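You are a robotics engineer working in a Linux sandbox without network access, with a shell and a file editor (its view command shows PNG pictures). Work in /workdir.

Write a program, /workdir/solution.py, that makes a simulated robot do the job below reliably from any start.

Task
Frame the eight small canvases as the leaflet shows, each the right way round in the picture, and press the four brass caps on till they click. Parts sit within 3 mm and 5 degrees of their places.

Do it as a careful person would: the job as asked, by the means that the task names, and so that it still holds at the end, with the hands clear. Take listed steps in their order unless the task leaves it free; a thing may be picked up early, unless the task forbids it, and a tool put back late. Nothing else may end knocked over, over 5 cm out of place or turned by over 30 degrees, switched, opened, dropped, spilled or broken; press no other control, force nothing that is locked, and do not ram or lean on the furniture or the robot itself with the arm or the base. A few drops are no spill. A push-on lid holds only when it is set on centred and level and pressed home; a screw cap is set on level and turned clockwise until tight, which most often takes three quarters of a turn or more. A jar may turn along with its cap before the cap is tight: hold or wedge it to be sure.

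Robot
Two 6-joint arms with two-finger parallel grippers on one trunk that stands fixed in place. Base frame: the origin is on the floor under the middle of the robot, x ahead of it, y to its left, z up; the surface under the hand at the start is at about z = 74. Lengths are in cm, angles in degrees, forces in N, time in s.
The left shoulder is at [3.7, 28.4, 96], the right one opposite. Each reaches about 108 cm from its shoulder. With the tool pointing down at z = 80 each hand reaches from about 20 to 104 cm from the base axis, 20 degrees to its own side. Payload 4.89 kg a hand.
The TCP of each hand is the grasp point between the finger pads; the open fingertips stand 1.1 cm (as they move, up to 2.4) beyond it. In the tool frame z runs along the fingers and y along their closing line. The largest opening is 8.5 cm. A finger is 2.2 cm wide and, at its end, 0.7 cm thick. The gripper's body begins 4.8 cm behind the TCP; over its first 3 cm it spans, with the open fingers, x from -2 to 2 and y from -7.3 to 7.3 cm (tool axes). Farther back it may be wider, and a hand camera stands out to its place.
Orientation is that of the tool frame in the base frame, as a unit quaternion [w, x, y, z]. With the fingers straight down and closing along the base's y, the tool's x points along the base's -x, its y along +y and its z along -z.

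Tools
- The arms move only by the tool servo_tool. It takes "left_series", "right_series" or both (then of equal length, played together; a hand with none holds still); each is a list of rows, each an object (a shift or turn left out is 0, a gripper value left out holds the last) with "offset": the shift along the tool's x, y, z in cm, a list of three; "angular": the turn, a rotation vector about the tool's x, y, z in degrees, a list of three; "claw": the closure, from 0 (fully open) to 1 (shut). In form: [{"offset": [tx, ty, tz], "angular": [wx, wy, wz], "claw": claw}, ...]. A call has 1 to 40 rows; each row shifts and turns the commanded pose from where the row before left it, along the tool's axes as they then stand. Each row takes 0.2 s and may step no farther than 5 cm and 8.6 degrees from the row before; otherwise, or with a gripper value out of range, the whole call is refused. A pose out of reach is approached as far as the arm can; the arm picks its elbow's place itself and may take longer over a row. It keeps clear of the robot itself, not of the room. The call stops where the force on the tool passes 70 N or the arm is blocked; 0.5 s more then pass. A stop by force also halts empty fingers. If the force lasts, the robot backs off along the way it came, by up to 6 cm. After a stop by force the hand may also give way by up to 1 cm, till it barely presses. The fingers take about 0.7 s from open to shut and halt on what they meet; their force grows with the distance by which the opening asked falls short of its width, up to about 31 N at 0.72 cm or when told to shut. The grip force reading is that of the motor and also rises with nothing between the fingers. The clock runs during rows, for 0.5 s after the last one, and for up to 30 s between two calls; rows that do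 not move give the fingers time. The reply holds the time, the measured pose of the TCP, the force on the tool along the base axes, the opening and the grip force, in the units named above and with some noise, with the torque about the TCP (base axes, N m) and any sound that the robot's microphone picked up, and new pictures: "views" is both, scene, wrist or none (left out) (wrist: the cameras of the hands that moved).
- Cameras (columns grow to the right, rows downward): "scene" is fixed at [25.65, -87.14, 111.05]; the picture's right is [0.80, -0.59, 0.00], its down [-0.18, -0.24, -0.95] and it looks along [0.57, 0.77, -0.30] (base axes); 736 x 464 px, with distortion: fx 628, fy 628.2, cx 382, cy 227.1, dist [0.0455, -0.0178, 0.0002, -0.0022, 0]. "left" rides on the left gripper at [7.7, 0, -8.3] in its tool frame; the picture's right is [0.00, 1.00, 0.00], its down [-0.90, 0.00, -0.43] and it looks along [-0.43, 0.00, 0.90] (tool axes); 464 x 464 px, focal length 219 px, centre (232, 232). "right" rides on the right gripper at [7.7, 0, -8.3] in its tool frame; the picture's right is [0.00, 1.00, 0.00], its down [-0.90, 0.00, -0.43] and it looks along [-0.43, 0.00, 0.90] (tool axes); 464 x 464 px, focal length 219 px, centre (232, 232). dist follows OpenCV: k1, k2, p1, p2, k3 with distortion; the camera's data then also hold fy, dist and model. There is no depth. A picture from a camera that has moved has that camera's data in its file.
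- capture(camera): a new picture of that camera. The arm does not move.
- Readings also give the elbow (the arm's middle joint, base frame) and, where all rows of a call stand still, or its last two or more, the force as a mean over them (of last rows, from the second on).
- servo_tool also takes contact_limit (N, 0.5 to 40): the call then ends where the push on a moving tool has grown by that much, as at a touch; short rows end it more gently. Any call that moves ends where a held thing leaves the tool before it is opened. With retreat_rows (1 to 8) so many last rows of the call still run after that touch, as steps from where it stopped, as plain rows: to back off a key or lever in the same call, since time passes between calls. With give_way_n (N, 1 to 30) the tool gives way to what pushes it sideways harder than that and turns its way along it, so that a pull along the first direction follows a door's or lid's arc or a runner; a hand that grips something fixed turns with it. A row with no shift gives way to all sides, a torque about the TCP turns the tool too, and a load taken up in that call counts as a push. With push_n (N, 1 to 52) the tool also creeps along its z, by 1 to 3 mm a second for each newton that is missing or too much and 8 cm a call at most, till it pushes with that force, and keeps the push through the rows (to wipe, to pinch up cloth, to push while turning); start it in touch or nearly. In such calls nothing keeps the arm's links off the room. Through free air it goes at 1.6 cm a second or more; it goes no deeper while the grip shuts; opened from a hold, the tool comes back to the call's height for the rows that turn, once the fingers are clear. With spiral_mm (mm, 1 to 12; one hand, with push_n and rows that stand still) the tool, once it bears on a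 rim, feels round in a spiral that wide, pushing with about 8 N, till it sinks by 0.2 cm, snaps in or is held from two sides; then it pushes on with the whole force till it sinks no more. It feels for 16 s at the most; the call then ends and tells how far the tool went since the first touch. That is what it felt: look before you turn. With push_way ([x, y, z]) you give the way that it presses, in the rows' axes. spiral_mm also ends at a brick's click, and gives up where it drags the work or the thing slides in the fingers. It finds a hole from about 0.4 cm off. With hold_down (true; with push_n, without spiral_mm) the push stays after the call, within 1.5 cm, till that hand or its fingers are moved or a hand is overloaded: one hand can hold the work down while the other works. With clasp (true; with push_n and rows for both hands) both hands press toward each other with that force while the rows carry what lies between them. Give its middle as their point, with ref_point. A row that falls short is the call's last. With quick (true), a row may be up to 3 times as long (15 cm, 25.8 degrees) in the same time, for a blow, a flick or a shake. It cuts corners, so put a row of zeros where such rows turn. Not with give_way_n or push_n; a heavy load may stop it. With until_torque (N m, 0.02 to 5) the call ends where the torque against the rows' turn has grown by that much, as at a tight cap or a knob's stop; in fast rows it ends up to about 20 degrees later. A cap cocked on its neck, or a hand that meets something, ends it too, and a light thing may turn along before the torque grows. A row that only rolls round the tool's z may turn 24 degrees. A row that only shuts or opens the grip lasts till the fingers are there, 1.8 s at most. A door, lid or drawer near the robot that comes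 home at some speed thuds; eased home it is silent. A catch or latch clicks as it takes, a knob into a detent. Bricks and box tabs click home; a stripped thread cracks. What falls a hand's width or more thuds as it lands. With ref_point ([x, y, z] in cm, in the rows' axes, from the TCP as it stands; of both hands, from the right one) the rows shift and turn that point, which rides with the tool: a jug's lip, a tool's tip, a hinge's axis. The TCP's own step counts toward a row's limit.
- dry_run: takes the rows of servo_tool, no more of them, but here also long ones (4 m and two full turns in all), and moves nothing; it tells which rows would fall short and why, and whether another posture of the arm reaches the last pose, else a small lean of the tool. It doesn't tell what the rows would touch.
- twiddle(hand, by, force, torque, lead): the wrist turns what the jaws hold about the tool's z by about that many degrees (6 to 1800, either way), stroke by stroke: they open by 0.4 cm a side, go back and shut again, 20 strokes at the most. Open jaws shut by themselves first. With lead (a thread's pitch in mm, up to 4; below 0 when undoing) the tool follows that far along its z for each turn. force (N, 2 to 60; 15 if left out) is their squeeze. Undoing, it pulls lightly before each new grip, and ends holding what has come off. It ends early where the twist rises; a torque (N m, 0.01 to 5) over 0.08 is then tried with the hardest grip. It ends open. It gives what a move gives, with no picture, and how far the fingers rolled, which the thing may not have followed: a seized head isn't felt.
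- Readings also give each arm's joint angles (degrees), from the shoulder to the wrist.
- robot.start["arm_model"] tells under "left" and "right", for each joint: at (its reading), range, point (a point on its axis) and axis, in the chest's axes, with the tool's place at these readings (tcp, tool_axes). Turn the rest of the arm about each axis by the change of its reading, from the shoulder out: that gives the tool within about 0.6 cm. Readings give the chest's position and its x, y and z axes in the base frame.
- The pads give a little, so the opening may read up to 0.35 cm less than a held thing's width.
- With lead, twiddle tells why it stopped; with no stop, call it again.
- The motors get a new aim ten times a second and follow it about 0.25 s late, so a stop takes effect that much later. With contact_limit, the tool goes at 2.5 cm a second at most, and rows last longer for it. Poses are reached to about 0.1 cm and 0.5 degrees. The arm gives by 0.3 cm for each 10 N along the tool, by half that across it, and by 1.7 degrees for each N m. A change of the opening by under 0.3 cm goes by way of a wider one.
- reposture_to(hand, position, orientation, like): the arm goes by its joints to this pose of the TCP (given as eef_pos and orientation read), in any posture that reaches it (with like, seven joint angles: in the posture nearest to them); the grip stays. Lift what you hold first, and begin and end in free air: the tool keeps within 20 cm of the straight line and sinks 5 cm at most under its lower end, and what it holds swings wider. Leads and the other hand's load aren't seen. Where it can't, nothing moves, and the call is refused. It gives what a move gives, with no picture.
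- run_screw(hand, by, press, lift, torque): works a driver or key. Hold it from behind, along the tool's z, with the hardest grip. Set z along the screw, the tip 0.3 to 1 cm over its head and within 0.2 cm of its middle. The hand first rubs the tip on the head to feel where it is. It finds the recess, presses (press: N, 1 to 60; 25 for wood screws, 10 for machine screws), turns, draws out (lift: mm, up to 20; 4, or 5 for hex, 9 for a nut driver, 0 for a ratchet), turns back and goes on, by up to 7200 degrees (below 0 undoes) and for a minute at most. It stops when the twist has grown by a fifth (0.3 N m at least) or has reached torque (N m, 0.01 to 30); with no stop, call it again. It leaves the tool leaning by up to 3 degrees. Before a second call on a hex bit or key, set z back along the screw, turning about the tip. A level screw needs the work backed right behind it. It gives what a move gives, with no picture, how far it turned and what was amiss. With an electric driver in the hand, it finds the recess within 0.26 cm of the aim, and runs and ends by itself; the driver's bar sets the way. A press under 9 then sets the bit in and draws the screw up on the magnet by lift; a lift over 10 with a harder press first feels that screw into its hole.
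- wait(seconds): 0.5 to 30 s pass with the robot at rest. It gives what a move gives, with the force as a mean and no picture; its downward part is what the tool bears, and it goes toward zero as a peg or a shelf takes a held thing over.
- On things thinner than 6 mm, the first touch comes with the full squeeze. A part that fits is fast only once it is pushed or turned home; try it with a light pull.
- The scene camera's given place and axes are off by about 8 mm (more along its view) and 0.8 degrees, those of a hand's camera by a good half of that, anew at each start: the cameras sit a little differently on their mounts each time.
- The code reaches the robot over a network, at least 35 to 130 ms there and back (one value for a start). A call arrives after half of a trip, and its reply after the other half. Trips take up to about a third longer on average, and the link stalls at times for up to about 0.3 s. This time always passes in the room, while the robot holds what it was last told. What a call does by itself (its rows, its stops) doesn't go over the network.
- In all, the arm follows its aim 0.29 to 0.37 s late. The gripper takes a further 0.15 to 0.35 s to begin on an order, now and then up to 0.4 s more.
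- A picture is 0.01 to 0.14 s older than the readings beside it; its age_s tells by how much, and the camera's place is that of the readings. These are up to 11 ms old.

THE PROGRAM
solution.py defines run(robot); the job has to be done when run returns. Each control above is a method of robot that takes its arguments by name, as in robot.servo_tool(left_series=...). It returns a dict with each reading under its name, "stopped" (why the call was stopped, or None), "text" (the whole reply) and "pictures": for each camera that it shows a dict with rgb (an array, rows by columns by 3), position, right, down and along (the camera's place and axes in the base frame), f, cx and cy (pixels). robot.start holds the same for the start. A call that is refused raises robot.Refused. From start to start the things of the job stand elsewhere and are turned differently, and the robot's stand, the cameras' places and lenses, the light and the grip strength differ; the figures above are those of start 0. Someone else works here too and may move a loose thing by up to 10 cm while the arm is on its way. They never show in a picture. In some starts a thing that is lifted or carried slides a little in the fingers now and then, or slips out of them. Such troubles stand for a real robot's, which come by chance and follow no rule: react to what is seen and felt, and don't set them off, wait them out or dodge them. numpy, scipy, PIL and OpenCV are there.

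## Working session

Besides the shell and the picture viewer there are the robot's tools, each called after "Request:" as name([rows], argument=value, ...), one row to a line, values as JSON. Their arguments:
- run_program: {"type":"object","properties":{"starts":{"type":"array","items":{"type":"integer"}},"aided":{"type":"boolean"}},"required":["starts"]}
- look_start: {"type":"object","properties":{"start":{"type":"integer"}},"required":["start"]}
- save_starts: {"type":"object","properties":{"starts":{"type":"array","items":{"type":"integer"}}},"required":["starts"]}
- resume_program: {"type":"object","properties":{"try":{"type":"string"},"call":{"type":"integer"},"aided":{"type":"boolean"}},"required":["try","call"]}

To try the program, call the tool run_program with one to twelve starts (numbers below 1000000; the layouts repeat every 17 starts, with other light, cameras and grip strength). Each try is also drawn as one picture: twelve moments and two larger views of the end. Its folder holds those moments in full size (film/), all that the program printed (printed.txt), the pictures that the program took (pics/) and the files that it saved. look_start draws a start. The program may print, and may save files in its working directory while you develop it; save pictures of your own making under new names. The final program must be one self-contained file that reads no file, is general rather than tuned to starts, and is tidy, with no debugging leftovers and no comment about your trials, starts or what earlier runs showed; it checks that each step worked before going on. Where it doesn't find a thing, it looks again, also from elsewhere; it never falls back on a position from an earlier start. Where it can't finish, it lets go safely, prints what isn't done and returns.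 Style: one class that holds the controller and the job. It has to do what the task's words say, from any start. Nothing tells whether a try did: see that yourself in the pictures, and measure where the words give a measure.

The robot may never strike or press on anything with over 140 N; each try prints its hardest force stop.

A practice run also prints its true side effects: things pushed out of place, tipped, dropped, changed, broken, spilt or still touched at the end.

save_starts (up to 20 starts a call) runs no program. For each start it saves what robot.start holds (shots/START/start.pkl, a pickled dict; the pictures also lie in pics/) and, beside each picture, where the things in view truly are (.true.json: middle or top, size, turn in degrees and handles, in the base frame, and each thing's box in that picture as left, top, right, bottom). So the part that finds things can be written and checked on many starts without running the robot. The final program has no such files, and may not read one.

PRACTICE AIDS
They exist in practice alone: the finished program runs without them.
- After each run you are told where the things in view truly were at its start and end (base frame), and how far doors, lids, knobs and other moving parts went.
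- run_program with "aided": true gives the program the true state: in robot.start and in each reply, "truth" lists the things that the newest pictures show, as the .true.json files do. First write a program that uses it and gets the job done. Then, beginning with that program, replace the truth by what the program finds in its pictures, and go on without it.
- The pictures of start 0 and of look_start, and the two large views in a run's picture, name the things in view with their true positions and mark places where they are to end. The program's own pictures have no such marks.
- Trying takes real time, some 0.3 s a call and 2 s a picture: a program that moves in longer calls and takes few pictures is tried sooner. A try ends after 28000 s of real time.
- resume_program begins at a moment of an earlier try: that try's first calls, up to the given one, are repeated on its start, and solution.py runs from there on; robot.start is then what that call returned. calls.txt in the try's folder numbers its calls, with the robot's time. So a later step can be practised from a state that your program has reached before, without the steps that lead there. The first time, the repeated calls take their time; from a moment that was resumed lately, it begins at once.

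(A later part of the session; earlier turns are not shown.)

```bash
cd /workdir/dev; cat e_job.py
```

```text
    # ------------------------------------------------------------ planning

    def places(self, part):
        """The free places for a part, as poses on the board."""
        level = BOARD[2]
        if part.kind == 'canvas':
            free = [flat(*SLOTS[COLOURS.index(part.name)], level)]
        elif part.name == 'long rail':
            free = [flat(0, side * PINS[0][1], level) for side in (1, -1)]
        elif part.name == 'short rail':
            free = [flat(side * PINS[0][0], 0, level, 90) for side in (1, -1)]
        else:
            free = [flat(x, y, level + RAILS['long rail'][2]) for x, y in PINS]
        taken = [other.place for other in self.parts if other.name == part.name and other.place is not None]
        return [place for place in free if all(np.linalg.norm((place - t)[:2, 3]) > 1 for t in taken)]

    def holds(self, choices, pose, cloud=None, placing=False):
        """For each hand and style, the cheapest of these grips that works on a part at a pose."""
        best = {}
        for hand, grip in product(SIDES, choices):
            tool = pose @ grip.tool
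            cost = grip.cost / 2 + strain(self.arms[hand], tool)
            key = (hand, grip.style)
            if cost >= best.get(key, (np.inf,))[0] or (placing and grip.banked):
                continue
            if cloud is not None:
                opening = grip.width + 0.5 if placing else grip.opening
                room = self.room_for(tool, grip.width, opening, cloud)
                cost += np.inf if room < 0.1 else 0.0 if placing else 3 * max(0.9 - room, 0)
            if cost < best.get(key, (np.inf,))[0]:
                best[key] = (cost, grip)
        return best

    def plan(self, part):
        """Chooses hand and grip, and a place on the board or else a spot for a new grip."""
        cloud = self.cloud(part)
        picks = self.holds(grips(part), part.pose, cloud)
        if not picks:
            raise RuntimeError('no grip reaches it')
        if part.roll:
            return self.plan_righting(part, picks, cloud)
        settings = [(self.holds(grips(part), self.board.pose @ place, cloud, True), place)
                    for place in self.places(part)]
        settings = [(options, place) for options, place in settings if options]
        if not settings:
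            raise RuntimeError('its place is out of reach')
        direct = [(picks[key][0] + options[key][0], key, place)
                  for options, place in settings for key in options if key in picks]
        cost, key, place = min(direct, key=lambda entry: entry[0], default=(np.inf, None, None))
        first = min(picks, key=lambda way: picks[way][0])
        options = min((options for options, _ in settings), key=lambda o: min(c for c, _ in o.values()))
        if cost > picks[first][0] + min(c for c, _ in options.values()) + 4.5:
            spot = self.stopover(part, first, options, cloud)
            if spot is not None:
                return SimpleNamespace(hand=first[0], grip=picks[first][1], place=None, spot=spot)
        if key is None:
            raise RuntimeError('no way to bring it to its place')
        return SimpleNamespace(hand=key[0], grip=picks[key][1], place=place, spot=None)

    def plan_righting(self, part, picks, cloud):
        """Chooses hand and grip, and a spot for tipping the part or else for a new grip.

        The hand is to tilt across the arm's plane, which keeps the wrist off the table.
        """
        way = min(picks, key=lambda way: (way[1] != 'tipping', picks[way][0]))
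        arm, grip = self.arms[way[0]], picks[way][1]

        def effort(spot):
            tool = spot @ tipping(part) @ grip.tool
            room = self.room_for(tool, grip.width, grip.opening, cloud)
            return (strain(arm, spot @ grip.tool) + strain(arm, tool) + (np.inf if room < 1 else max(4 - room, 0))
                    + 10 * abs(tool[:2, 2] @ unit(spot[:2, 3] - arm.base[:2])))

        if grip.style == 'tipping':
            spot = self.free_spot(part, cloud, effort)
        else:
            spot = self.stopover(part, way, {(hand, 'tipping'): (0.0, None) for hand in SIDES}, cloud)
        if spot is None:
            raise RuntimeError('there is no room to set it upright')
        return SimpleNamespace(hand=way[0], grip=grip, place=None, spot=spot)

    def stopover(self, part, way, onward, cloud):
        """A free spot where a part held one way can be laid down and taken up another way."""
        hand, style = way
        seats = grips(part)
        arriving = [grip for grip in seats if grip.style == style]
        leaving = sorted(((cost + grip.cost / 2, side, grip) for (side, kept), (cost, _) in onward.items()
                          for grip in seats if grip.style == kept), key=lambda entry: entry[0])[:12]

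        def effort(spot):
            return (min(strain(self.arms[hand], spot @ grip.tool) for grip in arriving)
                    + min(rest + strain(self.arms[side], spot @ grip.tool) for rest, side, grip in leaving))

        return self.free_spot(part, cloud, effort, 360 if part.kind == 'cap' and not part.roll else 30)

    def free_spot(self, part, cloud, effort, turn=30):
        """The best pose for a part on the open table: near by, roomy and of little effort."""
        ground = np.unique(np.round(cloud * (1, 1, 0)), axis=0)
        best, lowest = None, np.inf
        for x, y, yaw in product(range(66, 92, 3), range(-54, 58, 3), range(0, 360, turn)):
            spot = flat(x, y, TABLE, yaw)
            cost = np.linalg.norm((spot - part.pose)[:2, 3]) / 40
            if cost >= lowest:
                continue
            room, margin = self.footing(part, spot, ground[(abs(ground[:, :2] - (x, y)) < 20).all(1)])
            cost += max(4.5 - room, 0) + max(5 - margin, 0) / 2
            if min(room, margin) >= 2 and cost < lowest:
                cost += effort(spot)
                if cost < lowest:
                    best, lowest = spot, cost
        return best

    def board_station(self):
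        """Where the board can slide to, so that the arms reach it best and it crowds no loose part."""
        riding = [part for part in self.others(self.board) if aloft(part)]
        ground = np.unique(np.round(self.cloud(self.board, *riding) * (2, 2, 0)) / 2, axis=0)
        start = self.board.pose
        least = min(1.0, self.footing(self.board, start, ground)[0] - 0.2)
        jobs = [(place[:3, 3], int(part.pose[1, 3] < 0), part.kind == 'rail', 1 / len(self.places(part)))
                for part in self.others(self.board) for place in self.places(part)]
        if not jobs:
            return start
        points, hands, rails, shares = (np.array(values) for values in zip(*jobs))
        shoulders = np.array([self.arms[hand].base for hand in SIDES])
        stations = []
        for dx, dy, turn in product(range(-16, 4), range(-20, 21, 2), range(-24, 25, 4)):
            pose = flat(dx, dy) @ start @ flat(yaw=turn)
            room, margin = self.footing(self.board, pose, ground)
            if (margin > 2 and room > least) or not (dx or dy or turn):
                spans = np.linalg.norm((carried(pose, points)[:, None] - shoulders)[..., :2], axis=2)
                cost = (shares * (1 + 3 * rails)) @ np.maximum(spans[range(len(hands)), hands] - 89, 0) ** 2 / 30
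                cost += rails @ np.maximum(spans.min(1) - 90.5, 0) ** 2 / 4
                cost += max(5 - margin, 0) ** 2 / 4 + 12 * max(2.7 - room, 0) ** 2
                cost += np.hypot(dx, dy) / 10 + abs(turn) / 20 + bool(dx or dy or turn)
                stations.append((cost, dx, dy, turn))
        for _, dx, dy, turn in sorted(stations):
            poses = (flat(s * dx, s * dy) @ start @ flat(yaw=s * turn) for s in np.linspace(1, 0.1, 10))
            if all(self.footing(self.board, pose, ground)[0] > least for pose in poses):
                return flat(dx, dy) @ start @ flat(yaw=turn)
        return start

    def handle(self, station):
        """The best hand, tool pose on the board and width for sliding the board to a station.

        It is held by a bare block, or by the canvas on one.
        """
        choices = []
        for canvas, hand, yaw, lean in product(self.parts[:len(SLOTS)], SIDES, (90, 270), (0, -12, 12)):
            if canvas.place is None:
                place, width, height = self.places(canvas)[0], BLOCK[0], 0.12
            else:
                place, width, height = canvas.place, CANVAS[0], 1.05
            seat = place @ backed(pointing(0, 0, height + abs(lean) / 50, yaw, lean), fingertip(width))
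            cost = sum(strain(self.arms[hand], pose @ seat) for pose in (self.board.pose, station))
            cost += abs(place[0, 3]) / 3 + abs(lean) / 12 + (hand != self.working) / 2
            choices.append((cost, hand, seat, width))
        return min(choices, key=lambda choice: choice[0])[1:]

    # ------------------------------------------------------------ handling

    def draw_board_near(self):
        """Slides the board to where it is easy to work on."""
        for _ in range(3):
            station = self.board_station()
            if np.allclose(station, self.board.pose):
                return
            hand, seat, width = self.handle(station)
            opening = width + (1.2 if width == BLOCK[0] else 0.6)
            if not (self.track_board(self.travel(hand, backed(self.board.pose @ seat, 9), opening, True))
                    and self.track_board(self.move(hand, backed(self.board.pose @ seat, 2), look=True))):
                self.search(self.board)
                continue
            gripped = not self.go(hand, self.board.pose @ seat, 0.4, contact_limit=5)
            if gripped:
                self.grip(hand, 0)
                gripped = abs(self.gap(hand) - width) < 0.4
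            if gripped:
                self.go(hand, station @ seat, 0.6, contact_limit=15)
                self.board.pose = levelled(self.tool(hand) @ inverse(seat), TABLE)
            self.grip(hand, opening)
            if not self.track_board(self.move(hand, backed(self.aim[hand], 11), look=True)):
                self.search(self.board)

    def spot_again(self, part, view):
        """Finds a loose part in a new picture; True if it is still about where it was."""
        before = part.pose
        fit = self.check(part, before, [view])
        if not fit:
            self.search(part)
            return False
        round_ = part.kind == 'cap' and part.roll != 90
        part.pose = fit.pose @ flat(yaw=round_ * (yaw_of(before) - yaw_of(fit.pose)))
        return np.linalg.norm((fit.pose - before)[:2, 3]) < 0.8

    def pick(self, part):
        """Takes up a part, looking at it twice on the way down, and returns the plan for it."""
        for _ in range(4):
            plan = self.plan(part)
            hand, grip = plan.hand, plan.grip
            if not self.spot_again(part, self.travel(hand, backed(part.pose @ grip.tool, 9), grip.opening, True)):
                continue
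            view = self.move(hand, backed(part.pose @ grip.tool, part.size[2] + 0.6), look=True)
            if self.spot_again(part, view):
                break
        else:
            raise RuntimeError('it keeps moving')
        if part.kind == 'canvas':
            part.faces = [(np.eye(4), face_seen(view, part.pose))]
        self.grasp(part, hand, grip)
        if part.kind == 'rail' and not part.roll:
            self.gauge(self.arrive(hand, [], look=True))
        return plan

    def grasp(self, part, hand, grip):
        """Lowers the open fingers round a part and closes them on it."""
        tool = part.pose @ grip.tool
        self.move(hand, backed(tool, part.size[2]))
        if self.go(hand, tool, 0.4, contact_limit=5) and (self.tool(hand) - tool)[2, 3] > 0.45:
            raise RuntimeError('the fingers met something')
        self.grip(hand, 0)
        if not grip.width - 0.35 < self.gap(hand) < grip.opening - 0.6:
            raise RuntimeError('the fingers did not close on it')
        error = step_between(tool, self.tool(hand)) * (1, 0, 1, 0, 1, 0)
        self.held = SimpleNamespace(part=part, hand=hand, seat=inverse(grip.tool @ stepped(error)),
                                    width=grip.width, origin=part.pose, gauged=False)
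        self.clicked = False

    def rescue(self, part):
        """Lifts a rail or cap off what it fell on and lays it on the open table."""
        picks = self.holds(deep_grips(part), part.pose, self.cloud(part))
        if not picks:
            raise RuntimeError('no grip reaches it where it fell')
        (hand, _), (_, grip) = min(picks.items(), key=lambda pick: pick[1][0])
        self.travel(hand, backed(part.pose @ grip.tool, 9), grip.opening)
        self.grasp(part, hand, grip)
        self.put_aside()
        part.sure = False

    def carry(self, goal):
        """Lifts the held part clear of the pins and brings it over a pose; returns that pose.

        An upright rail or cap is turned whichever way suits the arm.
        """
        held, arm = self.held, self.arms[self.held.hand]
        cloud = self.cloud(held.part)
        turns = [0] if held.part.roll else {'canvas': [0], 'rail': [0, 180], 'cap': range(0, 360, 5)}[held.part.kind]

        def cost(pose):
            tool = pose @ inverse(held.seat)
            spare, _, spin = posture(arm, tool)
            return (min(strain(arm, tool), 50 - spare) + abs(spin - posture(arm, self.aim[held.hand])[2]) / 400
                    + 30 * max(0.2 - self.room_for(tool, held.width, held.width + 0.5, cloud), 0))

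        goal = min((goal @ flat(yaw=turn) for turn in turns), key=cost)
        height = TABLE + PIN_TOP + (1.5 if held.part.kind == 'cap' else 0.8)
        lowest = carried(held.part.pose, slab(held.part.size))[:, 2].min()
        self.move(held.hand, raised(self.aim[held.hand], max(height - lowest, 0)), pace=1.5)
        self.travel(held.hand, raised(goal, height - goal[2, 3]) @ inverse(held.seat))
        return goal

    def gauge(self, view):
        """Measures how the held part sits in the fingers, between whose pads it may have slid.

        Once a rail has been measured, what is likely to change is its tilt about the pads.
        """
        held = self.held
        part, start = held.part, view.tool @ held.seat
        if part.kind == 'canvas':
            across = abs(held.seat[1, :3]) > 0.5
            sliding = np.r_[~across, across]
            fit = fit_model(part, start, [view], [], np.where(sliding, (0.6, 0.6, 0.6, 6, 6, 6), 0.2),
                            (12, 6, 3, 2), brush_terms)
            fit.pose = start @ stepped(step_between(start, fit.pose) * sliding)
        else:
            slack = GRIPPED[part.kind]
            if part.kind == 'rail' and held.gauged:
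                x, _, z = np.radians(carried(inverse(held.seat), (0, 0, 1.8)))
                slack = np.vstack([np.diag(slack * (1, 1, 0.1, 1, 1, 1)), 4 * np.array([-z, 0, x, 0, 1, 0])])
            firm = fit_model(part, start, [view], self.others(part), slack, (12, 8, 4, 3, 2, 2))
            slid = fit_model(part, start, [view], self.others(part), SLID[part.kind], (20, 14, 10, 6, 4, 2, 2))
            fit = slid if slid.support > firm.support + 0.15 else firm
        if fit.support > 0.6:
            held.seat, held.gauged = inverse(view.tool) @ fit.pose, True
            part.pose = fit.pose

    def let_go(self):
        """Opens the fingers, backs off and returns a picture from there."""
        held, self.held = self.held, None
        self.grip(held.hand, min(max(held.width, self.gap(held.hand)) + 0.4, OPEN))
        self.move(held.hand, backed(self.aim[held.hand], 2.5), pace=1.2)
        return self.move(held.hand, backed(self.aim[held.hand], 8), look=True)

    def lay_down(self, spot):
        held = self.held
        spot = self.carry(spot)
        self.gauge(self.move(held.hand, raised(spot, 1.5) @ inverse(held.seat), look=True))
        self.move(held.hand, raised(spot, 1.0) @ inverse(held.seat))
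        self.go(held.hand, raised(spot, -0.6) @ inverse(held.seat), 0.15, contact_limit=2.5)
        self.let_go()
        held.part.pose = spot

    def tip_over(self, spot):
        """Sets the held part down on its edge and lets it settle on its next side."""
        hand, part = self.held.hand, self.held.part
        tool = self.carry(spot) @ tipping(part) @ inverse(self.held.seat)
        self.move(hand, raised(tool, 3))
        self.move(hand, raised(tool, 1))
        self.go(hand, raised(tool, -0.6), 0.15, contact_limit=2.5)
        self.let_go()
        part.pose, part.sure = spot, False

    def line_up(self, goal):
        """Brings the held part to a pose close by, and again with a small swing if it lands askew."""
        held = self.held
        tool = goal @ inverse(held.seat)
        self.move(held.hand, tool)
        for _ in range(6):
            if np.radians(abs(step_between(goal, held.part.pose)[5])) * held.part.size[0] < 0.06:
                return
            self.arrive(held.hand, [raised(tool, 0.12) @ flat(yaw=0.7), tool])

    def take_aim(self, place, height):
        """Measures the held part and the board in one picture; False if the board has moved.

        A rail or cap is held a little to one side for it, where it hides no edge, but over the table.
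        """
        held = self.held
        pose = raised(self.board.pose @ place, height)
        outward = self.board.pose[:3, :2] @ unit(place[:2, 3])
        asides = [flat(*(out * outward)) @ pose for out in (3.5, 2.5, -3.5) if held.part.kind != 'canvas']
        pose = next((aside for aside in asides if self.table_margin(aside[None, :3, 3]) > 2.5
                     and posture(self.arms[held.hand], aside @ inverse(held.seat))[0] > 0.3), pose)
        view = self.move(held.hand, pose @ inverse(held.seat), look=True)
        self.gauge(view)
        return self.track_board(view)

    def fit(self, place):
        """Brings the held part over its place, lines it up by sight and lowers it home by feel."""
        held = self.held
        hand, part = held.hand, held.part
        place = inverse(self.board.pose) @ self.carry(self.board.pose @ place)
        entry = BLOCK[2] if part.kind == 'canvas' else PIN_TOP - place[2, 3] - part.low[0, 2]
        hover = entry + 0.8 + part.low[0, 2]
        seat = {'canvas': self.seat_canvas, 'rail': self.seat_rail, 'cap': self.seat_cap}[part.kind]
        for attempt in range(5):
            if not self.take_aim(place, hover):
                self.search(self.board)
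                place = inverse(self.board.pose) @ self.carry(self.board.pose @ place)
                self.take_aim(place, hover)
            radius, angle = 0.08 * np.sqrt(max(attempt - 1, 0)), 2.4 * attempt
            goal = flat(radius * np.cos(angle), radius * np.sin(angle)) @ self.board.pose @ place
            self.move(hand, raised(goal, hover) @ inverse(held.seat))
            self.line_up(raised(goal, entry + 0.4))
            if seat(goal @ inverse(held.seat), entry):
                return place
            self.move(hand, raised(self.aim[hand], goal[2, 3] + hover - part.pose[2, 3]), pace=0.5)
        raise RuntimeError('it would not go home')

    def set_down(self, tool):
        """Lowers the hand till it touches; True if that is at the given pose."""
        hand = self.held.hand
        self.go(hand, raised(tool, -0.5), 0.2, contact_limit=5)
        return self.tool(hand)[2, 3] - tool[2, 3] < 0.45

    def seat_canvas(self, tool, entry):
        return not self.go(self.held.hand, raised(tool, entry - 0.5), 0.09, contact_limit=4) and self.set_down(tool)

    def step_past(self, tool, level):
        """Steps a rail down past a level. If it comes to rest there, tells the twist on the hand."""
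        hand = self.held.hand
        for depth in np.linspace(-0.1, 0.5, 5):
            self.move(hand, raised(tool, level - depth))
            twist = self.reading[f'{hand}_torque'] @ tool[:3, 1]
            if abs(twist) > 0.19 or self.reading[f'{hand}_wrist_force'][2] > 3.5:
                return twist
        return None

    def seat_rail(self, tool, entry):
        """Lowers a rail over its pins, keeping it to the outside, where the laps have most room.

        A short rail that still rests on a shoulder is lifted and moved away from that end.
        """
        hand, part = self.held.hand, self.held.part
        outward = unit((part.pose - self.board.pose)[:3, 3] * (1, 1, 0))
        if self.step_past(tool, entry) is not None:
            return False
        if part.name == 'long rail':
            return self.set_down(tool) and not self.go(hand, flat(*(0.15 * outward)) @ self.aim[hand])
        shoulder, shift = part.low[0, 2], 0.1 * outward
        for _ in range(4):
            self.arrive(hand, [raised(tool, shoulder + 0.3), raised(flat(*shift) @ tool, shoulder + 0.3)])
            tool = flat(*shift) @ tool
            twist = self.step_past(tool, shoulder)
            if twist is None:
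                return self.set_down(tool)
            shift = 0.1 * np.cross(tool[:3, 1], (0, 0, 1)) * np.clip(twist / 0.19, -1, 1) + 0.05 * outward
        return False

    def seat_cap(self, tool, entry):
        """Sets a cap over its pin, feeling round if it lands on the tip, and presses it down."""
        hand = self.held.hand

        def threaded():
            return (self.tool(hand) - tool)[2, 3] < entry - 0.3

        self.go(hand, raised(tool, entry - 0.55), 0.08, contact_limit=4)
        if not threaded():
            self.servo(hand, [], still=2, push_n=9, spiral_mm=4, push_way=(-tool[2, :3]).tolist())
        if not threaded():
            return False
        return self.clicked or self.go(hand, raised(self.tool(hand), -2.5), 0.08, contact_limit=20) or self.clicked

    def press_cap(self, cap, place):
        """Presses a cap that sits on its pin home from above, with the shut fingertips."""
        options = self.holds(grips(cap), self.board.pose @ place, self.cloud(cap), True)
        if not options:
            raise RuntimeError('its place is out of reach')
        (hand, _), (_, grip) = min(options.items(), key=lambda option: option[1][0])
        axes = (self.board.pose @ place @ grip.tool)[:3, :3]
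        tip = (-np.clip(axes[2, 0] / 0.2, -0.9, 0.9), 0, fingertip(0))
        for force in (22, 35):
            tool = framed(carried(self.board.pose @ place, (0, 0, CAP[2])) - axes @ tip, axes)
            self.travel(hand, backed(raised(tool, 2), 7), 0)
            self.move(hand, raised(tool, 2))
            self.go(hand, raised(tool, -2), 0.15, contact_limit=force)
            self.move(hand, raised(tool, 2))
            self.track_board(self.move(hand, backed(raised(tool, 2), 7), OPEN, True))
            if self.clicked:
                return
        raise RuntimeError('it did not click')

    def verify(self, part, place, view):
        """Where on the board a part that was let go is seen, if that is its place."""
        for again in (False, True):
            if again:
                view = self.overlook(view.hand, *part.pose[:2, 3], 20)
            self.track_board(view)
            if part.kind == 'cap' and self.clicked:
                return place
            fit = fit_model(part, self.board.pose @ place, [view], self.others(part), SEATED, (6, 4, 2, 2),
                            brush_terms if part.kind == 'canvas' else edge_terms)
            error = step_between(self.board.pose @ place, fit.pose)
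            if fit.support > 0.5 and abs(error[:2]).max() < 0.5 and abs(error[5]) < 4:
                return place @ stepped(np.clip(error, -PLAY, PLAY))
        raise RuntimeError('it is not in its place')

    def place_under(self, part):
        """The free place in which a part lies already, or None."""
        points = slab(part.size * (0, 0, 0) if part.kind == 'cap' else part.size)
        for place, turn in product(self.places(part), (0, 180) if part.kind == 'rail' else (0,)):
            apart = carried(part.pose, points) - carried(self.board.pose @ place @ flat(yaw=turn), points)
            if (abs(apart) < (0.5, 0.5, 0.8 if part.kind == 'cap' else 0.5)).all():
                return place
        return None

    def bring(self, part):
        """Takes one part to its place, or to a spot from which it can go there."""
        place = None if part.roll else self.place_under(part)
        if place is None:
            if part.kind != 'canvas' and aloft(part):
                self.rescue(part)
                return
            self.clear_the_way(part)
            plan = self.pick(part)
            if plan.spot is not None:
                (self.tip_over if plan.grip.style == 'tipping' else self.lay_down)(plan.spot)
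                return
            place = self.fit(plan.place)
            place = self.verify(part, place, self.let_go())
        if part.kind == 'cap' and not self.clicked:
            self.press_cap(part, place)
        part.place, self.clicked = place, False
        self.board = new_board(self.board.pose, [other for other in self.parts if other.place is not None])

    def clear_the_way(self, part):
        """Moves the board if it is hard to reach or crowds the part, and then a neighbour that does."""
        def open_grips(*without):
            return [grip for _, grip in self.holds(grips(part), part.pose, self.cloud(part, *without)).values()]

        costs = [cost for place in self.places(part)
                 for cost, _ in self.holds(grips(part), self.board.pose @ place, placing=True).values()]
        if (min(costs, default=np.inf) > 1.5 and not part.roll) or all(grip.banked for grip in open_grips()):
            self.draw_board_near()
        if not open_grips():
            neighbours = sorted(self.others(part, self.board),
                                key=lambda other: self.footing(part, part.pose, carried(other.pose, other.skin)))
            if neighbours and open_grips(*neighbours[:2]):
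                self.pick(next((other for other in neighbours[:2] if open_grips(other)), neighbours[0]))
                self.put_aside()

    def put_aside(self):
        """Lays the held part on a free spot near by, or else back where it was."""
        held = self.held
        spot = self.free_spot(held.part, self.cloud(held.part),
                              lambda spot: strain(self.arms[held.hand], spot @ inverse(held.seat)))
        self.lay_down(held.origin if spot is None else spot)

    def put_straight_down(self):
        hand, part = self.held.hand, self.held.part
        self.go(hand, raised(self.aim[hand], TABLE - 0.6 - part.pose[2, 3]), 0.2, contact_limit=2.5)
        self.let_go()

    def back_off(self):
        hand = self.working
        if hand and self.aim[hand][2, 3] < TABLE + 11:
            self.grip(hand, max(self.gap(hand), 1) + 0.8)
            self.rise(hand)

    # ------------------------------------------------------------ the job

    def attempt(self, name, step, *arguments):
        """Runs a step and tells if it went through; if not, says why."""
        try:
            step(*arguments)
        except (RuntimeError, self.robot.Refused) as trouble:
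            print(f'{name}: {trouble}')
            return False
        return True

    def recover(self):
        """After a failed step, lays down what the hand holds and draws it back from the table."""
        for step in (self.put_aside, self.put_aside, self.put_straight_down):
            if self.held:
                self.attempt('laying down', step)
        if not self.held:
            self.attempt('backing off', self.back_off)

    def next_part(self):
        """A part that has gone astray, or else the next in the leaflet's order.

        Of like parts, one that lies on the board goes first and one that gave trouble last.
        """
        waiting = [part for part in self.parts if part.place is None]
        astray = [part for part in waiting if part.pose is not None and not part.sure]
        return min(astray or [part for part in waiting if part.name == waiting[0].name],
                   key=lambda part: (not aloft(part), part.troubles), default=None)

    def assemble(self):
        for _ in range(6 * len(self.parts)):
            part = self.next_part()
            if part is None or part.troubles > 4 or self.held:
                return
            if not self.attempt(part.name, self.bring if part.sure else self.search, part):
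                part.troubles, part.sure = part.troubles + 1, False
                self.recover()

    def work(self):
        if any(self.attempt('survey', self.take_stock) for _ in range(2)):
            if not self.attempt('board', self.draw_board_near):
                self.recover()
            self.assemble()
        self.attempt('parking', self.park, self.working or 'left')
        missing = [part.name for part in self.parts if part.place is None]
        print('Not fitted: ' + ', '.join(missing) if missing else 'The picture is framed and all four caps clicked.')


def run(robot):
    Framer(robot).work()
```

```bash
cd /workdir/dev; cat c_vis.py; cat exp.py; cat dbg.py; cat sum.sh mk.sh
```

```text
# ---------------------------------------------------------------- pictures

def project(view, points):
    """Pixels and depths of points in the base frame."""
    local = carried(inverse(view.pose), points)
    depth = np.maximum(local[..., 2], 0.05)
    return local[..., :2] / depth[..., None] * view.focal + view.centre, depth


def rays_through(view, pixels):
    """Base-frame rays of unit depth."""
    local = np.concatenate([(pixels - view.centre) / view.focal, np.ones_like(pixels[..., :1])], -1)
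    return local @ view.pose[:3, :3].T


def sample(image, pixels):
    return cv2.remap(image, np.clip(pixels, -99, 999).astype(np.float32), None, cv2.INTER_LINEAR)


def clear_of_hand(view):
    """1 where the picture shows the room, 0 where it shows the gripper or its own border."""
    mask = np.zeros(view.image.shape[:2], np.float32)
    mask[2:385, 2:-2] = 1
    half, tip = view.gap / 2, fingertip(view.gap)
    pad = corners((-1.2, half - 0.04, tip - 4.2), (1.2, half + 1.6, tip + 0.15))
    links = np.r_[corners((-1.7, half, tip - 4.3), (1.7, 7.3, tip - 4.1)),
                  corners((-1.7, min(half, 0.45 + half / 2), -5.0), (1.7, 7.3, -4.8))]
    for points, side in product((pad, links), (-1, 1)):
        pixels = project(view, carried(view.tool, points * (1, side, 1)))[0]
        cv2.fillConvexPoly(mask, cv2.convexHull(np.int32(pixels.round())), 0)
    return mask


def cast(view, pixels, things, own, owners):
    """Depth and paint of what is seen at each pixel, looking through that pixel's own solid.

    Beyond the table the paint is unknown.
    """
    eye, rays = view.pose[:3, 3], rays_through(view, pixels)
    ground = eye + rays * (TABLE - eye[2]) / rays[:, 2:]
    depth = np.full(len(rays), np.inf)
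    paint = np.where(margins(view.table, ground)[:, None] > 0.3, PAINTS['table'], np.nan)
    for thing in things:
        start = carried(inverse(thing.pose), eye)
        way = rays @ thing.pose[:3, :3] + 1e-9
        first, second = (thing.low[:, None] - start) / way, (thing.high[:, None] - start) / way
        enter, leave = np.minimum(first, second).max(2), np.maximum(first, second).min(2)
        enter[(enter > leave) | (enter < 0)] = np.inf
        if thing is own:
            enter[owners, np.arange(len(rays))] = np.inf
        nearer = enter.min(0) < depth
        depth[nearer] = enter.min(0)[nearer]
        paint[nearer] = thing.paints[enter.argmin(0)[nearer]]
    return depth, paint


def outline(view, thing, others):
    """The thing's visible outline: points, pixels, outward normals and expected colour steps."""
    eye = view.pose[:3, 3]
    points = carried(thing.pose, thing.ridges[:, 0])
    along, first, second = (thing.ridges[:, 1:] @ thing.pose[:3, :3].T).transpose(1, 0, 2)
    sight = points - eye
    pixels, depth = project(view, points)
    keep = ((sight * first).sum(1) * (sight * second).sum(1) < 0) & (depth > 2)
    keep &= (thing.owners >= 0) | ((unit(sight) * first).sum(1) < -0.45)
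    keep &= sample(view.clear, pixels[None])[0] > 0.99
    points, pixels, depth, along, first, second, sight, owners = (
        values[keep] for values in (points, pixels, depth, along, first, second, sight, thing.owners))
    if not len(points):
        return points, pixels, pixels, points
    across = np.cross(along, sight)
    across *= np.sign((across * (first + second)).sum(1))[:, None]
    normals = unit((across @ view.pose[:3, :3])[:, :2])
    in_hole = owners < 0
    owners = np.maximum(owners, 0)
    hits = [cast(view, pixels + out * normals, [thing] + others, thing, owners) for out in (0.0, 1.0, 3.5, -3.5)]
    behind = np.where(in_hole[:, None], HOLES.get(thing.kind, 0), hits[1][1])
    steps = behind - thing.paints[owners]
    keep = (hits[0][0] > depth - 0.15) & (hits[3][0] > depth - 1.5)
    keep &= np.linalg.norm(steps, axis=1) > 0.15
    keep &= in_hole | (hits[1][1] == hits[2][1]).all(1)
    keep &= (sample(view.clear, np.array([pixels - 3 * normals, pixels + 3 * normals])) > 0.99).all(0)
    shade = (~in_hole * steps.mean(1))[:, None]
    steps = np.stack([steps - share * shade for share in SHADE_IGNORED[thing.kind]], 1)
    return points[keep], pixels[keep], normals[keep], unit(steps[keep])


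def edge_offsets(view, pixels, normals, steps, reach):
    """How far along its normal each expected edge really lies, and how strong it is."""
    out = np.arange(-reach - 2.25, reach + 2.3, 0.5)
    lines = pixels[:, None] + normals[:, None] * out[:, None]
    sideways = (normals[:, ::-1] * (1, -1))[:, None]
    profile = sum(sample(view.image, lines + k * sideways) for k in (-1, 0, 1)) / 3
    clear = sample(view.clear, lines) > 0.99
    rise = np.einsum('nkc,nsc->nks', profile[:, 3:] - profile[:, :-3], steps).max(2)
    rise *= clear[:, 3:] & clear[:, :-3]
    out = (out[3:] + out[:-3]) / 2
    peak = (rise * np.exp(-0.5 * (out / reach) ** 2) * (abs(out) <= reach)).argmax(1)
    strength = rise[np.arange(len(rise)), peak]
    weight = np.maximum(rise - 0.5 * strength[:, None], 0) * (abs(out - out[peak, None]) <= 1.5)
    return (weight @ out) / (weight.sum(1) + 1e-9), strength


def pixel_slopes(view, pose, points, normals):
    """How a thing's points move along normals in the picture with its pose and the camera's."""
    local = carried(inverse(view.pose), points)
    slope = np.c_[normals, -(normals * local[:, :2]).sum(1) / local[:, 2]] * view.focal / local[:, 2:]
    own_slope = slope @ view.pose[:3, :3].T @ pose[:3, :3]
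    return np.c_[own_slope, np.radians(np.cross(carried(inverse(pose), points), own_slope)),
                 -slope, -np.radians(np.cross(local, slope))]


def edge_terms(view, thing, others, reach):
    """Offsets of a thing's outline in a picture, with their weights and slopes."""
    points, pixels, normals, steps = outline(view, thing, others)
    if not len(points):
        return np.zeros(0), np.zeros(0), np.zeros((0, 12))
    offsets, strength = edge_offsets(view, pixels, normals, steps, reach)
    weights = ramp(strength / CLEAR_EDGE[thing.kind], 0.3, 1)
    return offsets, weights, pixel_slopes(view, thing.pose, points, normals)


def face_points(cells):
    """The points of a canvas's face at (column, row) of a grid of 1 mm cells."""
    return np.insert((cells - (25, 37.5)) * (0.1, -0.1), 2, CANVAS[2], axis=-1)


def face_seen(view, pose, margin=0):
    """A canvas's face as the picture shows it at this pose, and where it is in clear view."""
    cells = np.dstack(np.meshgrid(np.arange(-margin, 51.0 + margin), np.arange(-margin, 76.0 + margin)))
    pixels = project(view, carried(pose, face_points(cells)))[0]
    return np.log(np.maximum(sample(view.image, pixels), 0) + 0.15), sample(view.clear, pixels) > 0.99


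def brush_terms(view, thing, others, reach):
    """Offsets of patches of known brushwork in a picture, with their weights and slopes."""
    reach, patches = int(reach), []
    for place, (known, known_clear) in thing.faces:
        pose = thing.pose @ place
        seen, clear = face_seen(view, pose, reach)
        known, seen = (face - cv2.GaussianBlur(face, (0, 0), 2.5) for face in (known, seen))
        cells = np.array(list(product(range(3, 36, 8), range(3, 61, 7))))
        points = carried(pose, face_points(cells + 6))
        pixels, depths = project(view, points)
        hidden = cast(view, pixels, [thing] + others, None, None)[0] < depths - 0.6
        for (column, row), point in zip(cells[~hidden], points[~hidden]):
            patch = np.s_[row:row + 13, column:column + 13]
            if known_clear[patch].all() and clear[reach:, reach:][patch].all():
                around = seen[row:row + 13 + 2 * reach, column:column + 13 + 2 * reach]
                patches.append((point, pose[:3, :2] * (0.1, -0.1), known[patch], around))
    points, found, scores = [], [], []
    for point, cell, known, around in patches[::len(patches) // 64 + 1]:
        match = cv2.matchTemplate(around, known, cv2.TM_CCOEFF_NORMED)
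        _, score, _, peak = cv2.minMaxLoc(cv2.resize(match, None, fx=5, fy=5, interpolation=cv2.INTER_LANCZOS4))
        points.append(point)
        found.append(point + cell @ ((np.array(peak) - 2) / 5 - reach))
        scores.append(score)
    points, found = np.reshape(points, (-1, 3)), np.reshape(found, (-1, 3))
    offsets = project(view, found)[0] - project(view, points)[0]
    slopes = pixel_slopes(view, thing.pose, points.repeat(2, 0), np.tile(np.eye(2), (len(points), 1)))
    return offsets.ravel(), ramp(np.repeat(scores, 2), 0.4, 0.7), slopes


def robust_step(offsets, weights, slopes, reach, drift, slack):
    """One Gauss-Newton step that discounts stray edges and keeps the drift within the slack.

    The slack is one amount for each unknown, or rows that each are a likely motion.
    """
    motions = np.diag(slack) if slack.ndim == 1 else slack
    prior = np.linalg.inv(motions.T @ motions + 1e-8 * np.eye(len(drift)))
    step = np.zeros(len(drift))
    for scale in (1.0, 0.5, 0.25, 0.25):
        trust = weights / (1 + ((offsets - slopes @ step) / (scale * reach)) ** 2) ** 2
        normal = slopes.T @ (slopes * trust[:, None]) + prior
        step = np.linalg.solve(normal, slopes.T @ (trust * offsets) - prior @ drift)
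    return step, np.sqrt(np.diag(np.linalg.inv(normal)))


def fit_model(thing, start, views, others, slack, reaches, terms_of=edge_terms):
    """Moves a model from a starting pose till it matches the pictures.

    The result tells the pose, which share of what should be visible was found (support), how
    many points should be visible (seen) and how uncertain the pose remains (spread).
    """
    model = SimpleNamespace(**vars(thing))
    model.pose = start
    for reach in reaches:
        terms = [terms_of(view, model, others, reach) for view in views]
        offsets, weights, slopes = (np.concatenate(values) for values in zip(*terms))
        step, spread = robust_step(offsets, weights, slopes[:, :6], reach,
                                   step_between(start, model.pose), slack)
        model.pose = model.pose @ stepped(step)
    allowed = np.maximum(1.2, 0.07 * np.linalg.norm(slopes[:, :3], axis=1))
    found = (abs(offsets - slopes[:, :6] @ step) < allowed) & (weights > 0.3)
    share = found.sum() / max(len(found), 1)
    ways = unit(slopes[:, :2])
    sides = [sign * ways[:, axis] > 0.8 for axis in (0, 1) for sign in (-1, 1)]
    worst = min([found[side].mean() for side in sides if side.sum() >= 6], default=share)
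    return SimpleNamespace(pose=model.pose, support=(share + worst) / 2, seen=len(found), spread=spread)


def resemblance(canvas, pose, view):
    """How well the face seen at a pose matches the canvas's share of the sketch, up to 1."""
    face, clear = face_seen(view, pose)
    clear = np.pad(np.float32(clear[2:-2, 2:-2]), 2)[..., None]

    def pattern(logs):
        fine, coarse = (cv2.GaussianBlur(logs * clear, (0, 0), width)
                        / (cv2.GaussianBlur(clear, (0, 0), width)[..., None] + 1e-6) for width in (2.5, 12))
        return unit(((fine - coarse) * clear).ravel())

    return pattern(face) @ pattern(np.log(cv2.resize(canvas.sketch, face.shape[1::-1]) + 0.15))


def likeness(image, kind):
    """What a search for this kind of thing looks at: -1 to 1, or the hues for a canvas."""
    red, green, blue = image.transpose(2, 0, 1)
    if kind == 'canvas':
        return np.dstack([red - green, (red + green) / 2 - blue, 0.5 * (image.mean(2) - 0.6)])
    if kind == 'board':
        return 2 * ramp(image.min(2), 0.65, 0.45) - 1
    hue = (green - blue) / np.maximum(red - blue, 0.02)
    hue_fits = ramp(hue, 0.5, 0.6) if kind == 'cap' else ramp(hue, 0.25, 0.35) * ramp(hue, 0.8, 0.7)
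    return 2 * ramp((red - blue) / (red + 0.1), 0.17, 0.3) * hue_fits - 1


def top_view(views, kind, grid, heights):
    """Likeness on a level grid: the least over the heights, mostly from the nearest pictures."""
    total, weights = 0.0, 1e-6
    for view in views:
        image = np.float32(likeness(view.image, kind))
        pixels = [project(view, grid + (0, 0, height))[0] for height in heights]
        clear = np.min([sample(view.clear, layer) for layer in pixels], 0) > 0.99
        weight = (clear * (30 / np.linalg.norm(grid - view.pose[:3, 3], axis=2)) ** 8)[..., None]
        total = total + weight * np.atleast_3d(np.min([sample(image, layer) for layer in pixels], 0))
        weights = weights + weight
    return np.float32(total / weights)


def level_grid(window, cell, level):
    (x0, x1), (y0, y1) = window
    return np.dstack(np.meshgrid(np.arange(x0, x1, cell), np.arange(y0, y1, cell), [level], indexing='ij'))


def sightings(thing, views, window, level):
    """Scores and poses on a level at which the pictures look most like the thing."""
    length, width, height = thing.size
    cell = 0.25 if thing.kind == 'cap' else 0.5
    grid = level_grid(window, cell, level)
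    heights = [height] if thing.kind == 'canvas' else [0.2, height / 2, height - 0.2]
    top = top_view(views, thing.kind, grid, heights)
    span = np.ceil((np.hypot(length, width) / 2 + 1) / cell) * cell
    around = level_grid([(-span, span + cell / 2)] * 2, cell, 0.0)
    yaws = {'cap': [0], 'canvas': range(0, 360, 10)}.get(thing.kind, range(0, 180, 2))
    scores = []
    for yaw in yaws:
        x, y, _ = carried(flat(yaw=-yaw), around).transpose(2, 0, 1)
        beyond = np.maximum(abs(x) - length / 2, abs(y) - width / 2)
        if thing.kind == 'cap':
            beyond = np.hypot(x, y) - length / 2
        inside, border = np.float32(beyond < -0.1), np.float32((beyond > 0.3) & (beyond < 1.2))
        if thing.kind == 'canvas':
            cells = np.dstack([(x / length + 0.5) * 10 - 0.5, (0.5 - y / width) * 15 - 0.5])
            hues = sample(likeness(thing.sketch, 'canvas'), np.clip(cells, 0, (9, 14))) * inside[..., None]
            match = sum(cv2.filter2D(top[..., k], -1, hues[..., k], borderType=0) for k in range(3))
            power = cv2.filter2D(np.square(top).sum(2), -1, inside, borderType=0)
            scores.append(2 * match / (power + np.square(hues).sum()))
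        else:
            stress = np.where(abs(x) > length / 2 - 1.2, 0.6 * length / width, 1.0).clip(1)
            kernel = sum(sign * stress * area / (stress * area).sum()
                         for sign, area in ((1, inside), (-1, border)))
            scores.append(cv2.filter2D(top, -1, kernel / 2, borderType=0))
    best, turn = np.max(scores, 0), np.argmax(scores, 0)
    peaks = np.argwhere((best >= cv2.dilate(best, np.ones((7, 7)))) & (best > 0.3))
    return [(best[peak], flat(*grid[peak], yaws[turn[peak]])) for peak in map(tuple, peaks)]


def table_outline(views):
    """The outline of the largest white, level area."""
    grid = level_grid(ROOM, 0.5, TABLE)
    white = np.uint8(top_view(views, 'board', grid, [0.0])[..., 0] < -0.5)
    white = cv2.morphologyEx(white, cv2.MORPH_OPEN, np.ones((3, 3)))
    contours, _ = cv2.findContours(white, cv2.RETR_EXTERNAL, cv2.CHAIN_APPROX_SIMPLE)
    hull = cv2.convexHull(max(contours, key=cv2.contourArea))[:, 0]
    return ConvexHull(grid[hull[:, 1], hull[:, 0], :2]).equations


def standing_points(views):
    """Points well above the table on which three neighbouring pictures agree: the leaflets."""
    patch = np.dstack(np.meshgrid(np.arange(-4.0, 5), np.arange(-4.0, 5))).reshape(-1, 2)
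    depths = 1 / np.linspace(1 / 18, 1 / 62, 150)
    found = [np.zeros((0, 3))]
    for view in views:
        grey = view.image.mean(2)
        pixels = cv2.goodFeaturesToTrack(grey, 250, 0.03, 5, mask=cv2.erode(np.uint8(view.clear), np.ones((9, 9))))
        if pixels is None:
            continue
        wanted = sample(grey, pixels + patch)
        wanted = unit(wanted - wanted.mean(1, keepdims=True))
        points = view.pose[:3, 3] + rays_through(view, pixels) * depths[:, None]
        scores = []
        for other in sorted(views, key=lambda v: np.linalg.norm(v.pose[:3, 3] - view.pose[:3, 3]))[1:5]:
            there = project(other, points)[0]
            seen = sample(other.image.mean(2), (there[:, :, None] + patch).reshape(len(points), -1, 2))
            seen = seen.reshape(*points.shape[:2], -1)
            match = np.einsum('ndp,np->nd', unit(seen - seen.mean(2, keepdims=True)), wanted)
            match = cv2.dilate(np.float32(match), np.ones((1, 3)))
            scores.append(match * (sample(other.clear, there) > 0.99))
        agreed = np.sort(scores, 0)[-2]
        found.append(points[np.arange(len(points)), agreed.argmax(1)][agreed.max(1) > 0.75])
    points = np.concatenate(found)
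    points = points[points[:, 2] > TABLE + 3]
    return points[cKDTree(points).query_ball_point(points, 2.5, return_length=True) >= 4]
from src import *
from dbg import P
import src
def go(d):
    rng=np.random.default_rng(int(abs(d.reading['left_eef_pos'][0]*1000+d.reading['right_eef_pos'][1]*77)))
    count={}; fit=d.fit; arrive=d.arrive
    def arr(hand,poses,*a,**k):
        if d.held and poses:
            m=min(d.table_margin((p@d.held.seat)[None,:3,3]) for p in poses)
            if m<2.5: d.log('  MARGIN %.1f'%m,d.held.part.name,len(poses))
        return arrive(hand,poses,*a,**k)
    d.arrive=arr
    def f(place):
        held=d.held; part=held.part; n=count.get(id(part),0)
        if n>={'canvas':0,'rail':1,'cap':2}[part.kind]: return fit(place)
        count[id(part)]=n+1
        goal=d.carry(d.board.pose@place)
        if part.kind=='cap':
            for _ in range(50):
                p=(d.board.pose@flat(rng.uniform(-13,13),rng.uniform(-9.5,9.5)))[:2,3]
                to=flat(*(p-goal[:2,3]))@d.aim[held.hand]
                if posture(d.arms[held.hand],to)[0]>1: break
        else:
            s=rng.uniform(0.15,0.6); v=(held.origin-goal)[:2,3]
            if abs(carried(inverse(d.board.pose),goal[:3,3]+np.r_[unit(v)*3,0])[:2]/(15,11)).max()>1: v=(d.board.pose-goal)[:2,3]*1.6
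            to=flat(*(s*v))@d.aim[held.hand]@flat(yaw=rng.uniform(-25,25))
        d.travel(held.hand,to)
        d.held=None; d.log('DROP',part.name,P(inverse(d.board.pose)@part.pose))
        d.servo(held.hand,[flat(*rng.normal(0,1,2))@to,to],held.width+1.2,still=3); d.grip(held.hand,0)
        part.pose=levelled(part.pose,TABLE); part.troubles=-1
        raise RuntimeError('test drop')
    d.fit=f
    nxt=d.next_part
    def np_():
        p=nxt()
        if p is not None and p.kind=='cap' and p.troubles>1:
            d.log('GIVEUP cap'); d.parts=[q for q in d.parts if q is not p]; return np_()
        return p
    d.next_part=np_
    src.SURVEYS=SURVEYS[:1]
    d.work()
"""dev wrapper: logs what the Framer does"""
import os; os.environ['OMP_NUM_THREADS']='1'; os.environ['OPENBLAS_NUM_THREADS']='1'
import sys,pickle,time,traceback,copy
import src
from src import *
def P(T):
    if T is None: return 'None'
    return '(%.2f %.2f %.2f y%.2f t%.1f)'%(*T[:3,3],yaw_of(T),tilt_of(T))
def V(v): return '['+' '.join(('%.2f'%x).replace('-0.00','0').replace('0.00','0').replace('0.','.') if abs(x)<10 else '%.1f'%x for x in v)+']'
class Dbg(Framer):
    def __init__(s,robot):
        s.f=open('log.txt','w',buffering=1); s.n=0; s.nv=0; s.views=[]; s.depth=0; s.t0=time.time()
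        super().__init__(robot)
        me=s
        def w(thing,start,*a,**k):
            r=fit_model(thing,start,*a,**k)
            if me.loud and not(r.support>.85 and abs(step_between(start,r.pose)[:3]).max()<.08 and abs(step_between(start,r.pose)[3:]).max()<.3): me.log('    fit','brush' if len(a)>4 and a[4] is brush_terms else '',thing.name,'v%d'%a[0][0].id,'r%d'%thing.roll,'sup %.2f'%r.support,'n',r.seen,'d',V(step_between(start,r.pose)))
            return r
        src.fit_model=w
        s.loud=False
    def log(s,*a): print('%4.0f #%d'%(s.reading['t'],s.n),*a,file=s.f)
    def truth(s,part):
        T=[t for t in s.reading.get('truth') or [] if t['name'].split()[0]==part.name.split()[0] or (part.name=='cap' and 'cap' in t['name']) or (part.name=='board' and 'board' in t['name'])]
        if not T or part.pose is None: return ''
        t=min(T,key=lambda t:np.hypot(*(np.array(t['centre'][:2])-part.pose[:2,3]))); return 'TRUE %s z%.1f y%s t%s'%(t['centre'][:2],t['foot_top_z'][0],t['yaw'],t['tilt'])
    def servo(s,hand,poses,gap=None,still=0,**k):
        s.n+=(len(poses)+still+39)//40
        try: return super().servo(hand,poses,gap,still,**k)
        except RuntimeError as e:
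            s.log('  servo raised',e,s.reading['stopped'],'gap',s.gap(hand)); raise
        finally:
            L=s.reading
            extra=[l[:330] for l in L['text'].split('\n') if l and not l.startswith(('t:','left_','right_','chest','left joints','right joints','truth'))]
            err=step_between(poses[-1],s.tool(hand)) if poses else np.zeros(6)
            if ('contact_limit' in k and s.held) or 'push_n' in k or extra or abs(err[:3]).max()>.5 or gap==0 or abs(err[3:]).max()>1:
                s.log('  servo',*['%s%s'%(a[0],b) for a,b in k.items() if a not in('views','push_way')],'left %.2f'%(s.tool(hand)[2,3]-poses[-1][2,3]) if poses else '','err',V(err),'F',V(L.get(hand+'_mean force',L[hand+'_wrist_force'])),'T',V(L[hand+'_torque']),'gap',s.gap(hand),*['TOUCH' if 'as much as' in e else e.replace('the commanded pose is now the measured one','').replace('tool went since the first touch','went').replace('it sank and bears again, or is held from two sides','sank') for e in extra])
    def view(s,hand,pic):
        v=super().view(hand,pic); v.id=s.nv; s.nv+=1
        d={k:x for k,x in vars(v).items() if k not in('image','clear')}; d.update(rgb=np.array(pic['rgb']),white=s.white[hand],call=s.n,truth=s.reading.get('truth'),things=[(t.name,t.pose,t.place) for t in [s.board]+s.parts],rolls=[t.roll for t in [s.board]+s.parts],held=s.held and (s.parts.index(s.held.part) if False else [i for i,p in enumerate(s.parts) if p is s.held.part][0],s.held.seat,s.held.part.faces))
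        os.makedirs('views',exist_ok=True); pickle.dump(d,open('views/%03d.pkl'%v.id,'wb'))
        return v
    def state(s): return {k:v for k,v in vars(s).items() if k in('mount','white','working','held','table','standing','board','parts','aim','arms')}
    def calibrate(s,h):
        r=super().calibrate(h); s.log('calib',h,r,V(step_between(np.eye(4),s.mount[h])),P(s.board.pose),s.truth(s.board)); return r
    def take_stock(s):
        super().take_stock(); s.log('stock; standing',len(s.standing),'missing',[p.name for p in s.parts if p.pose is None]); s.loud=True
        pickle.dump(s.state(),open('stock.pkl','wb'))
    def board_station(s):
        r=super().board_station(); s.log('station',P(s.board.pose),'->',P(r)); return r
    def plan(s,part):
        t=time.time(); r=super().plan(part); s.log('plan',part.name,P(part.pose),r.hand,r.grip.style,'place',P(r.place),'spot',P(r.spot),'%.1fs'%(time.time()-t)); return r
    def search(s,t,*a):
        s.log('SEARCH',t.name,P(t.pose),s.truth(t)); r=super().search(t,*a); s.log('found',t.name,'roll',t.roll,P(t.pose),s.truth(t)); return r
    def find(s,thing,views,starts,fallen=False):
        s.rank={}; loud,s.loud=s.loud,False
        r=super().find(thing,views,starts,fallen); s.loud=loud
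        if fallen: s.log('  rank',thing.name,'v%d'%views[0].id,r,*['%s:%.2f'%kv for kv in sorted(s.rank.items(),key=lambda kv:-kv[1])[:4]])
        return r
    def check(s,thing,start,views,slack=LYING):
        r=super().check(thing,start,views,slack)
        if r and hasattr(s,'rank') and (slack is LYING or r.pose[2,3]>TABLE+.6):
            k='r%d%s%s'%(thing.roll,'/%d'%(round(yaw_of(r.pose)/45)*45%360) if thing.roll==90 else '','^' if r.pose[2,3]>TABLE+.3 else ''); s.rank[k]=max(s.rank.get(k,0),r.support)
        return r
    def grasp(s,part,hand,grip):
        if grip.style=='deep': s.log('RESCUE',part.name,hand,'cost %.1f'%grip.cost,P(part.pose),s.truth(part))
        return super().grasp(part,hand,grip)
    def let_go(s,*a,**k):
        p=s.held.part; s.log('let go',P(inverse(s.board.pose)@p.pose)); r=super().let_go(*a,**k); s.log('released',p.name,P(p.pose),s.truth(p),'board',P(s.board.pose)); return r
    def attempt(s,name,step,*a):
        s.log('=====',name); pickle.dump(s.state(),open('state_%d.pkl'%s.n,'wb'))
        def st(*a):
            try: step(*a)
            except Exception as e: s.log('TROUBLE',repr(e)); raise
        return super().attempt(name,st,*a)
    def seat_rail(s,tool,entry):
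        s.steps=[]; r=super().seat_rail(tool,entry); s.log('  rail',r,' '.join(s.steps)); s.steps=None; return r
    def move(s,hand,goal,*a,**k):
        r=super().move(hand,goal,*a,**k)
        if getattr(s,'steps',None) is not None: s.steps.append('%.2f:%.2f/%.1f'%(s.held.part.pose[2,3]-TABLE-BOARD[2],s.reading[hand+'_torque']@goal[:3,1],s.reading[hand+'_wrist_force'][2]))
        return r
    def gauge(s,v):
        b=s.held.seat; super().gauge(v); d=step_between(b,s.held.seat)
        if abs(d[:3]).max()>.1 or abs(d[3:]).max()>.7: s.log('  GAUGE',V(d),P(s.held.part.pose),s.truth(s.held.part))
def run(robot):
    d=Dbg(robot)
    try:
        import exp; getattr(exp,'go',lambda d:d.work())(d)
    except Exception: d.log(traceback.format_exc()); print(traceback.format_exc()[-200:])
    d.log('END real %.0fs cpu %.0fs'%(time.time()-d.t0,time.process_time()))
#!/bin/sh
# short digest of run logs
for d in /workdir/runs/$1_start${2:-*}; do echo "## $d"; grep -E 'TROUBLE|RESCUE|GIVEUP|DROP|MARGIN|SEARCH|found|GAUGE|rail False|station|stock|Traceback|END|heard: [^s]|left the|out of reach|spot \(|calib . False|Error' $d/log.txt | sed 's/ err \[[^]]*\]//; s/ t0.0//g; s/ 74.00//g' | cut -c1-${3:-200}; done
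cd /workdir/dev && cat a_head.py b_geo.py c_vis.py $(ls d_*.py e_*.py f_*.py g_*.py 2>/dev/null) > src.py
```

```bash
cd /workdir/dev; sh mk.sh; python -c "import src" ; cat ../solution.py
```

```text
import sys; sys.path.insert(0,'/workdir/dev')
from dbg import run
```

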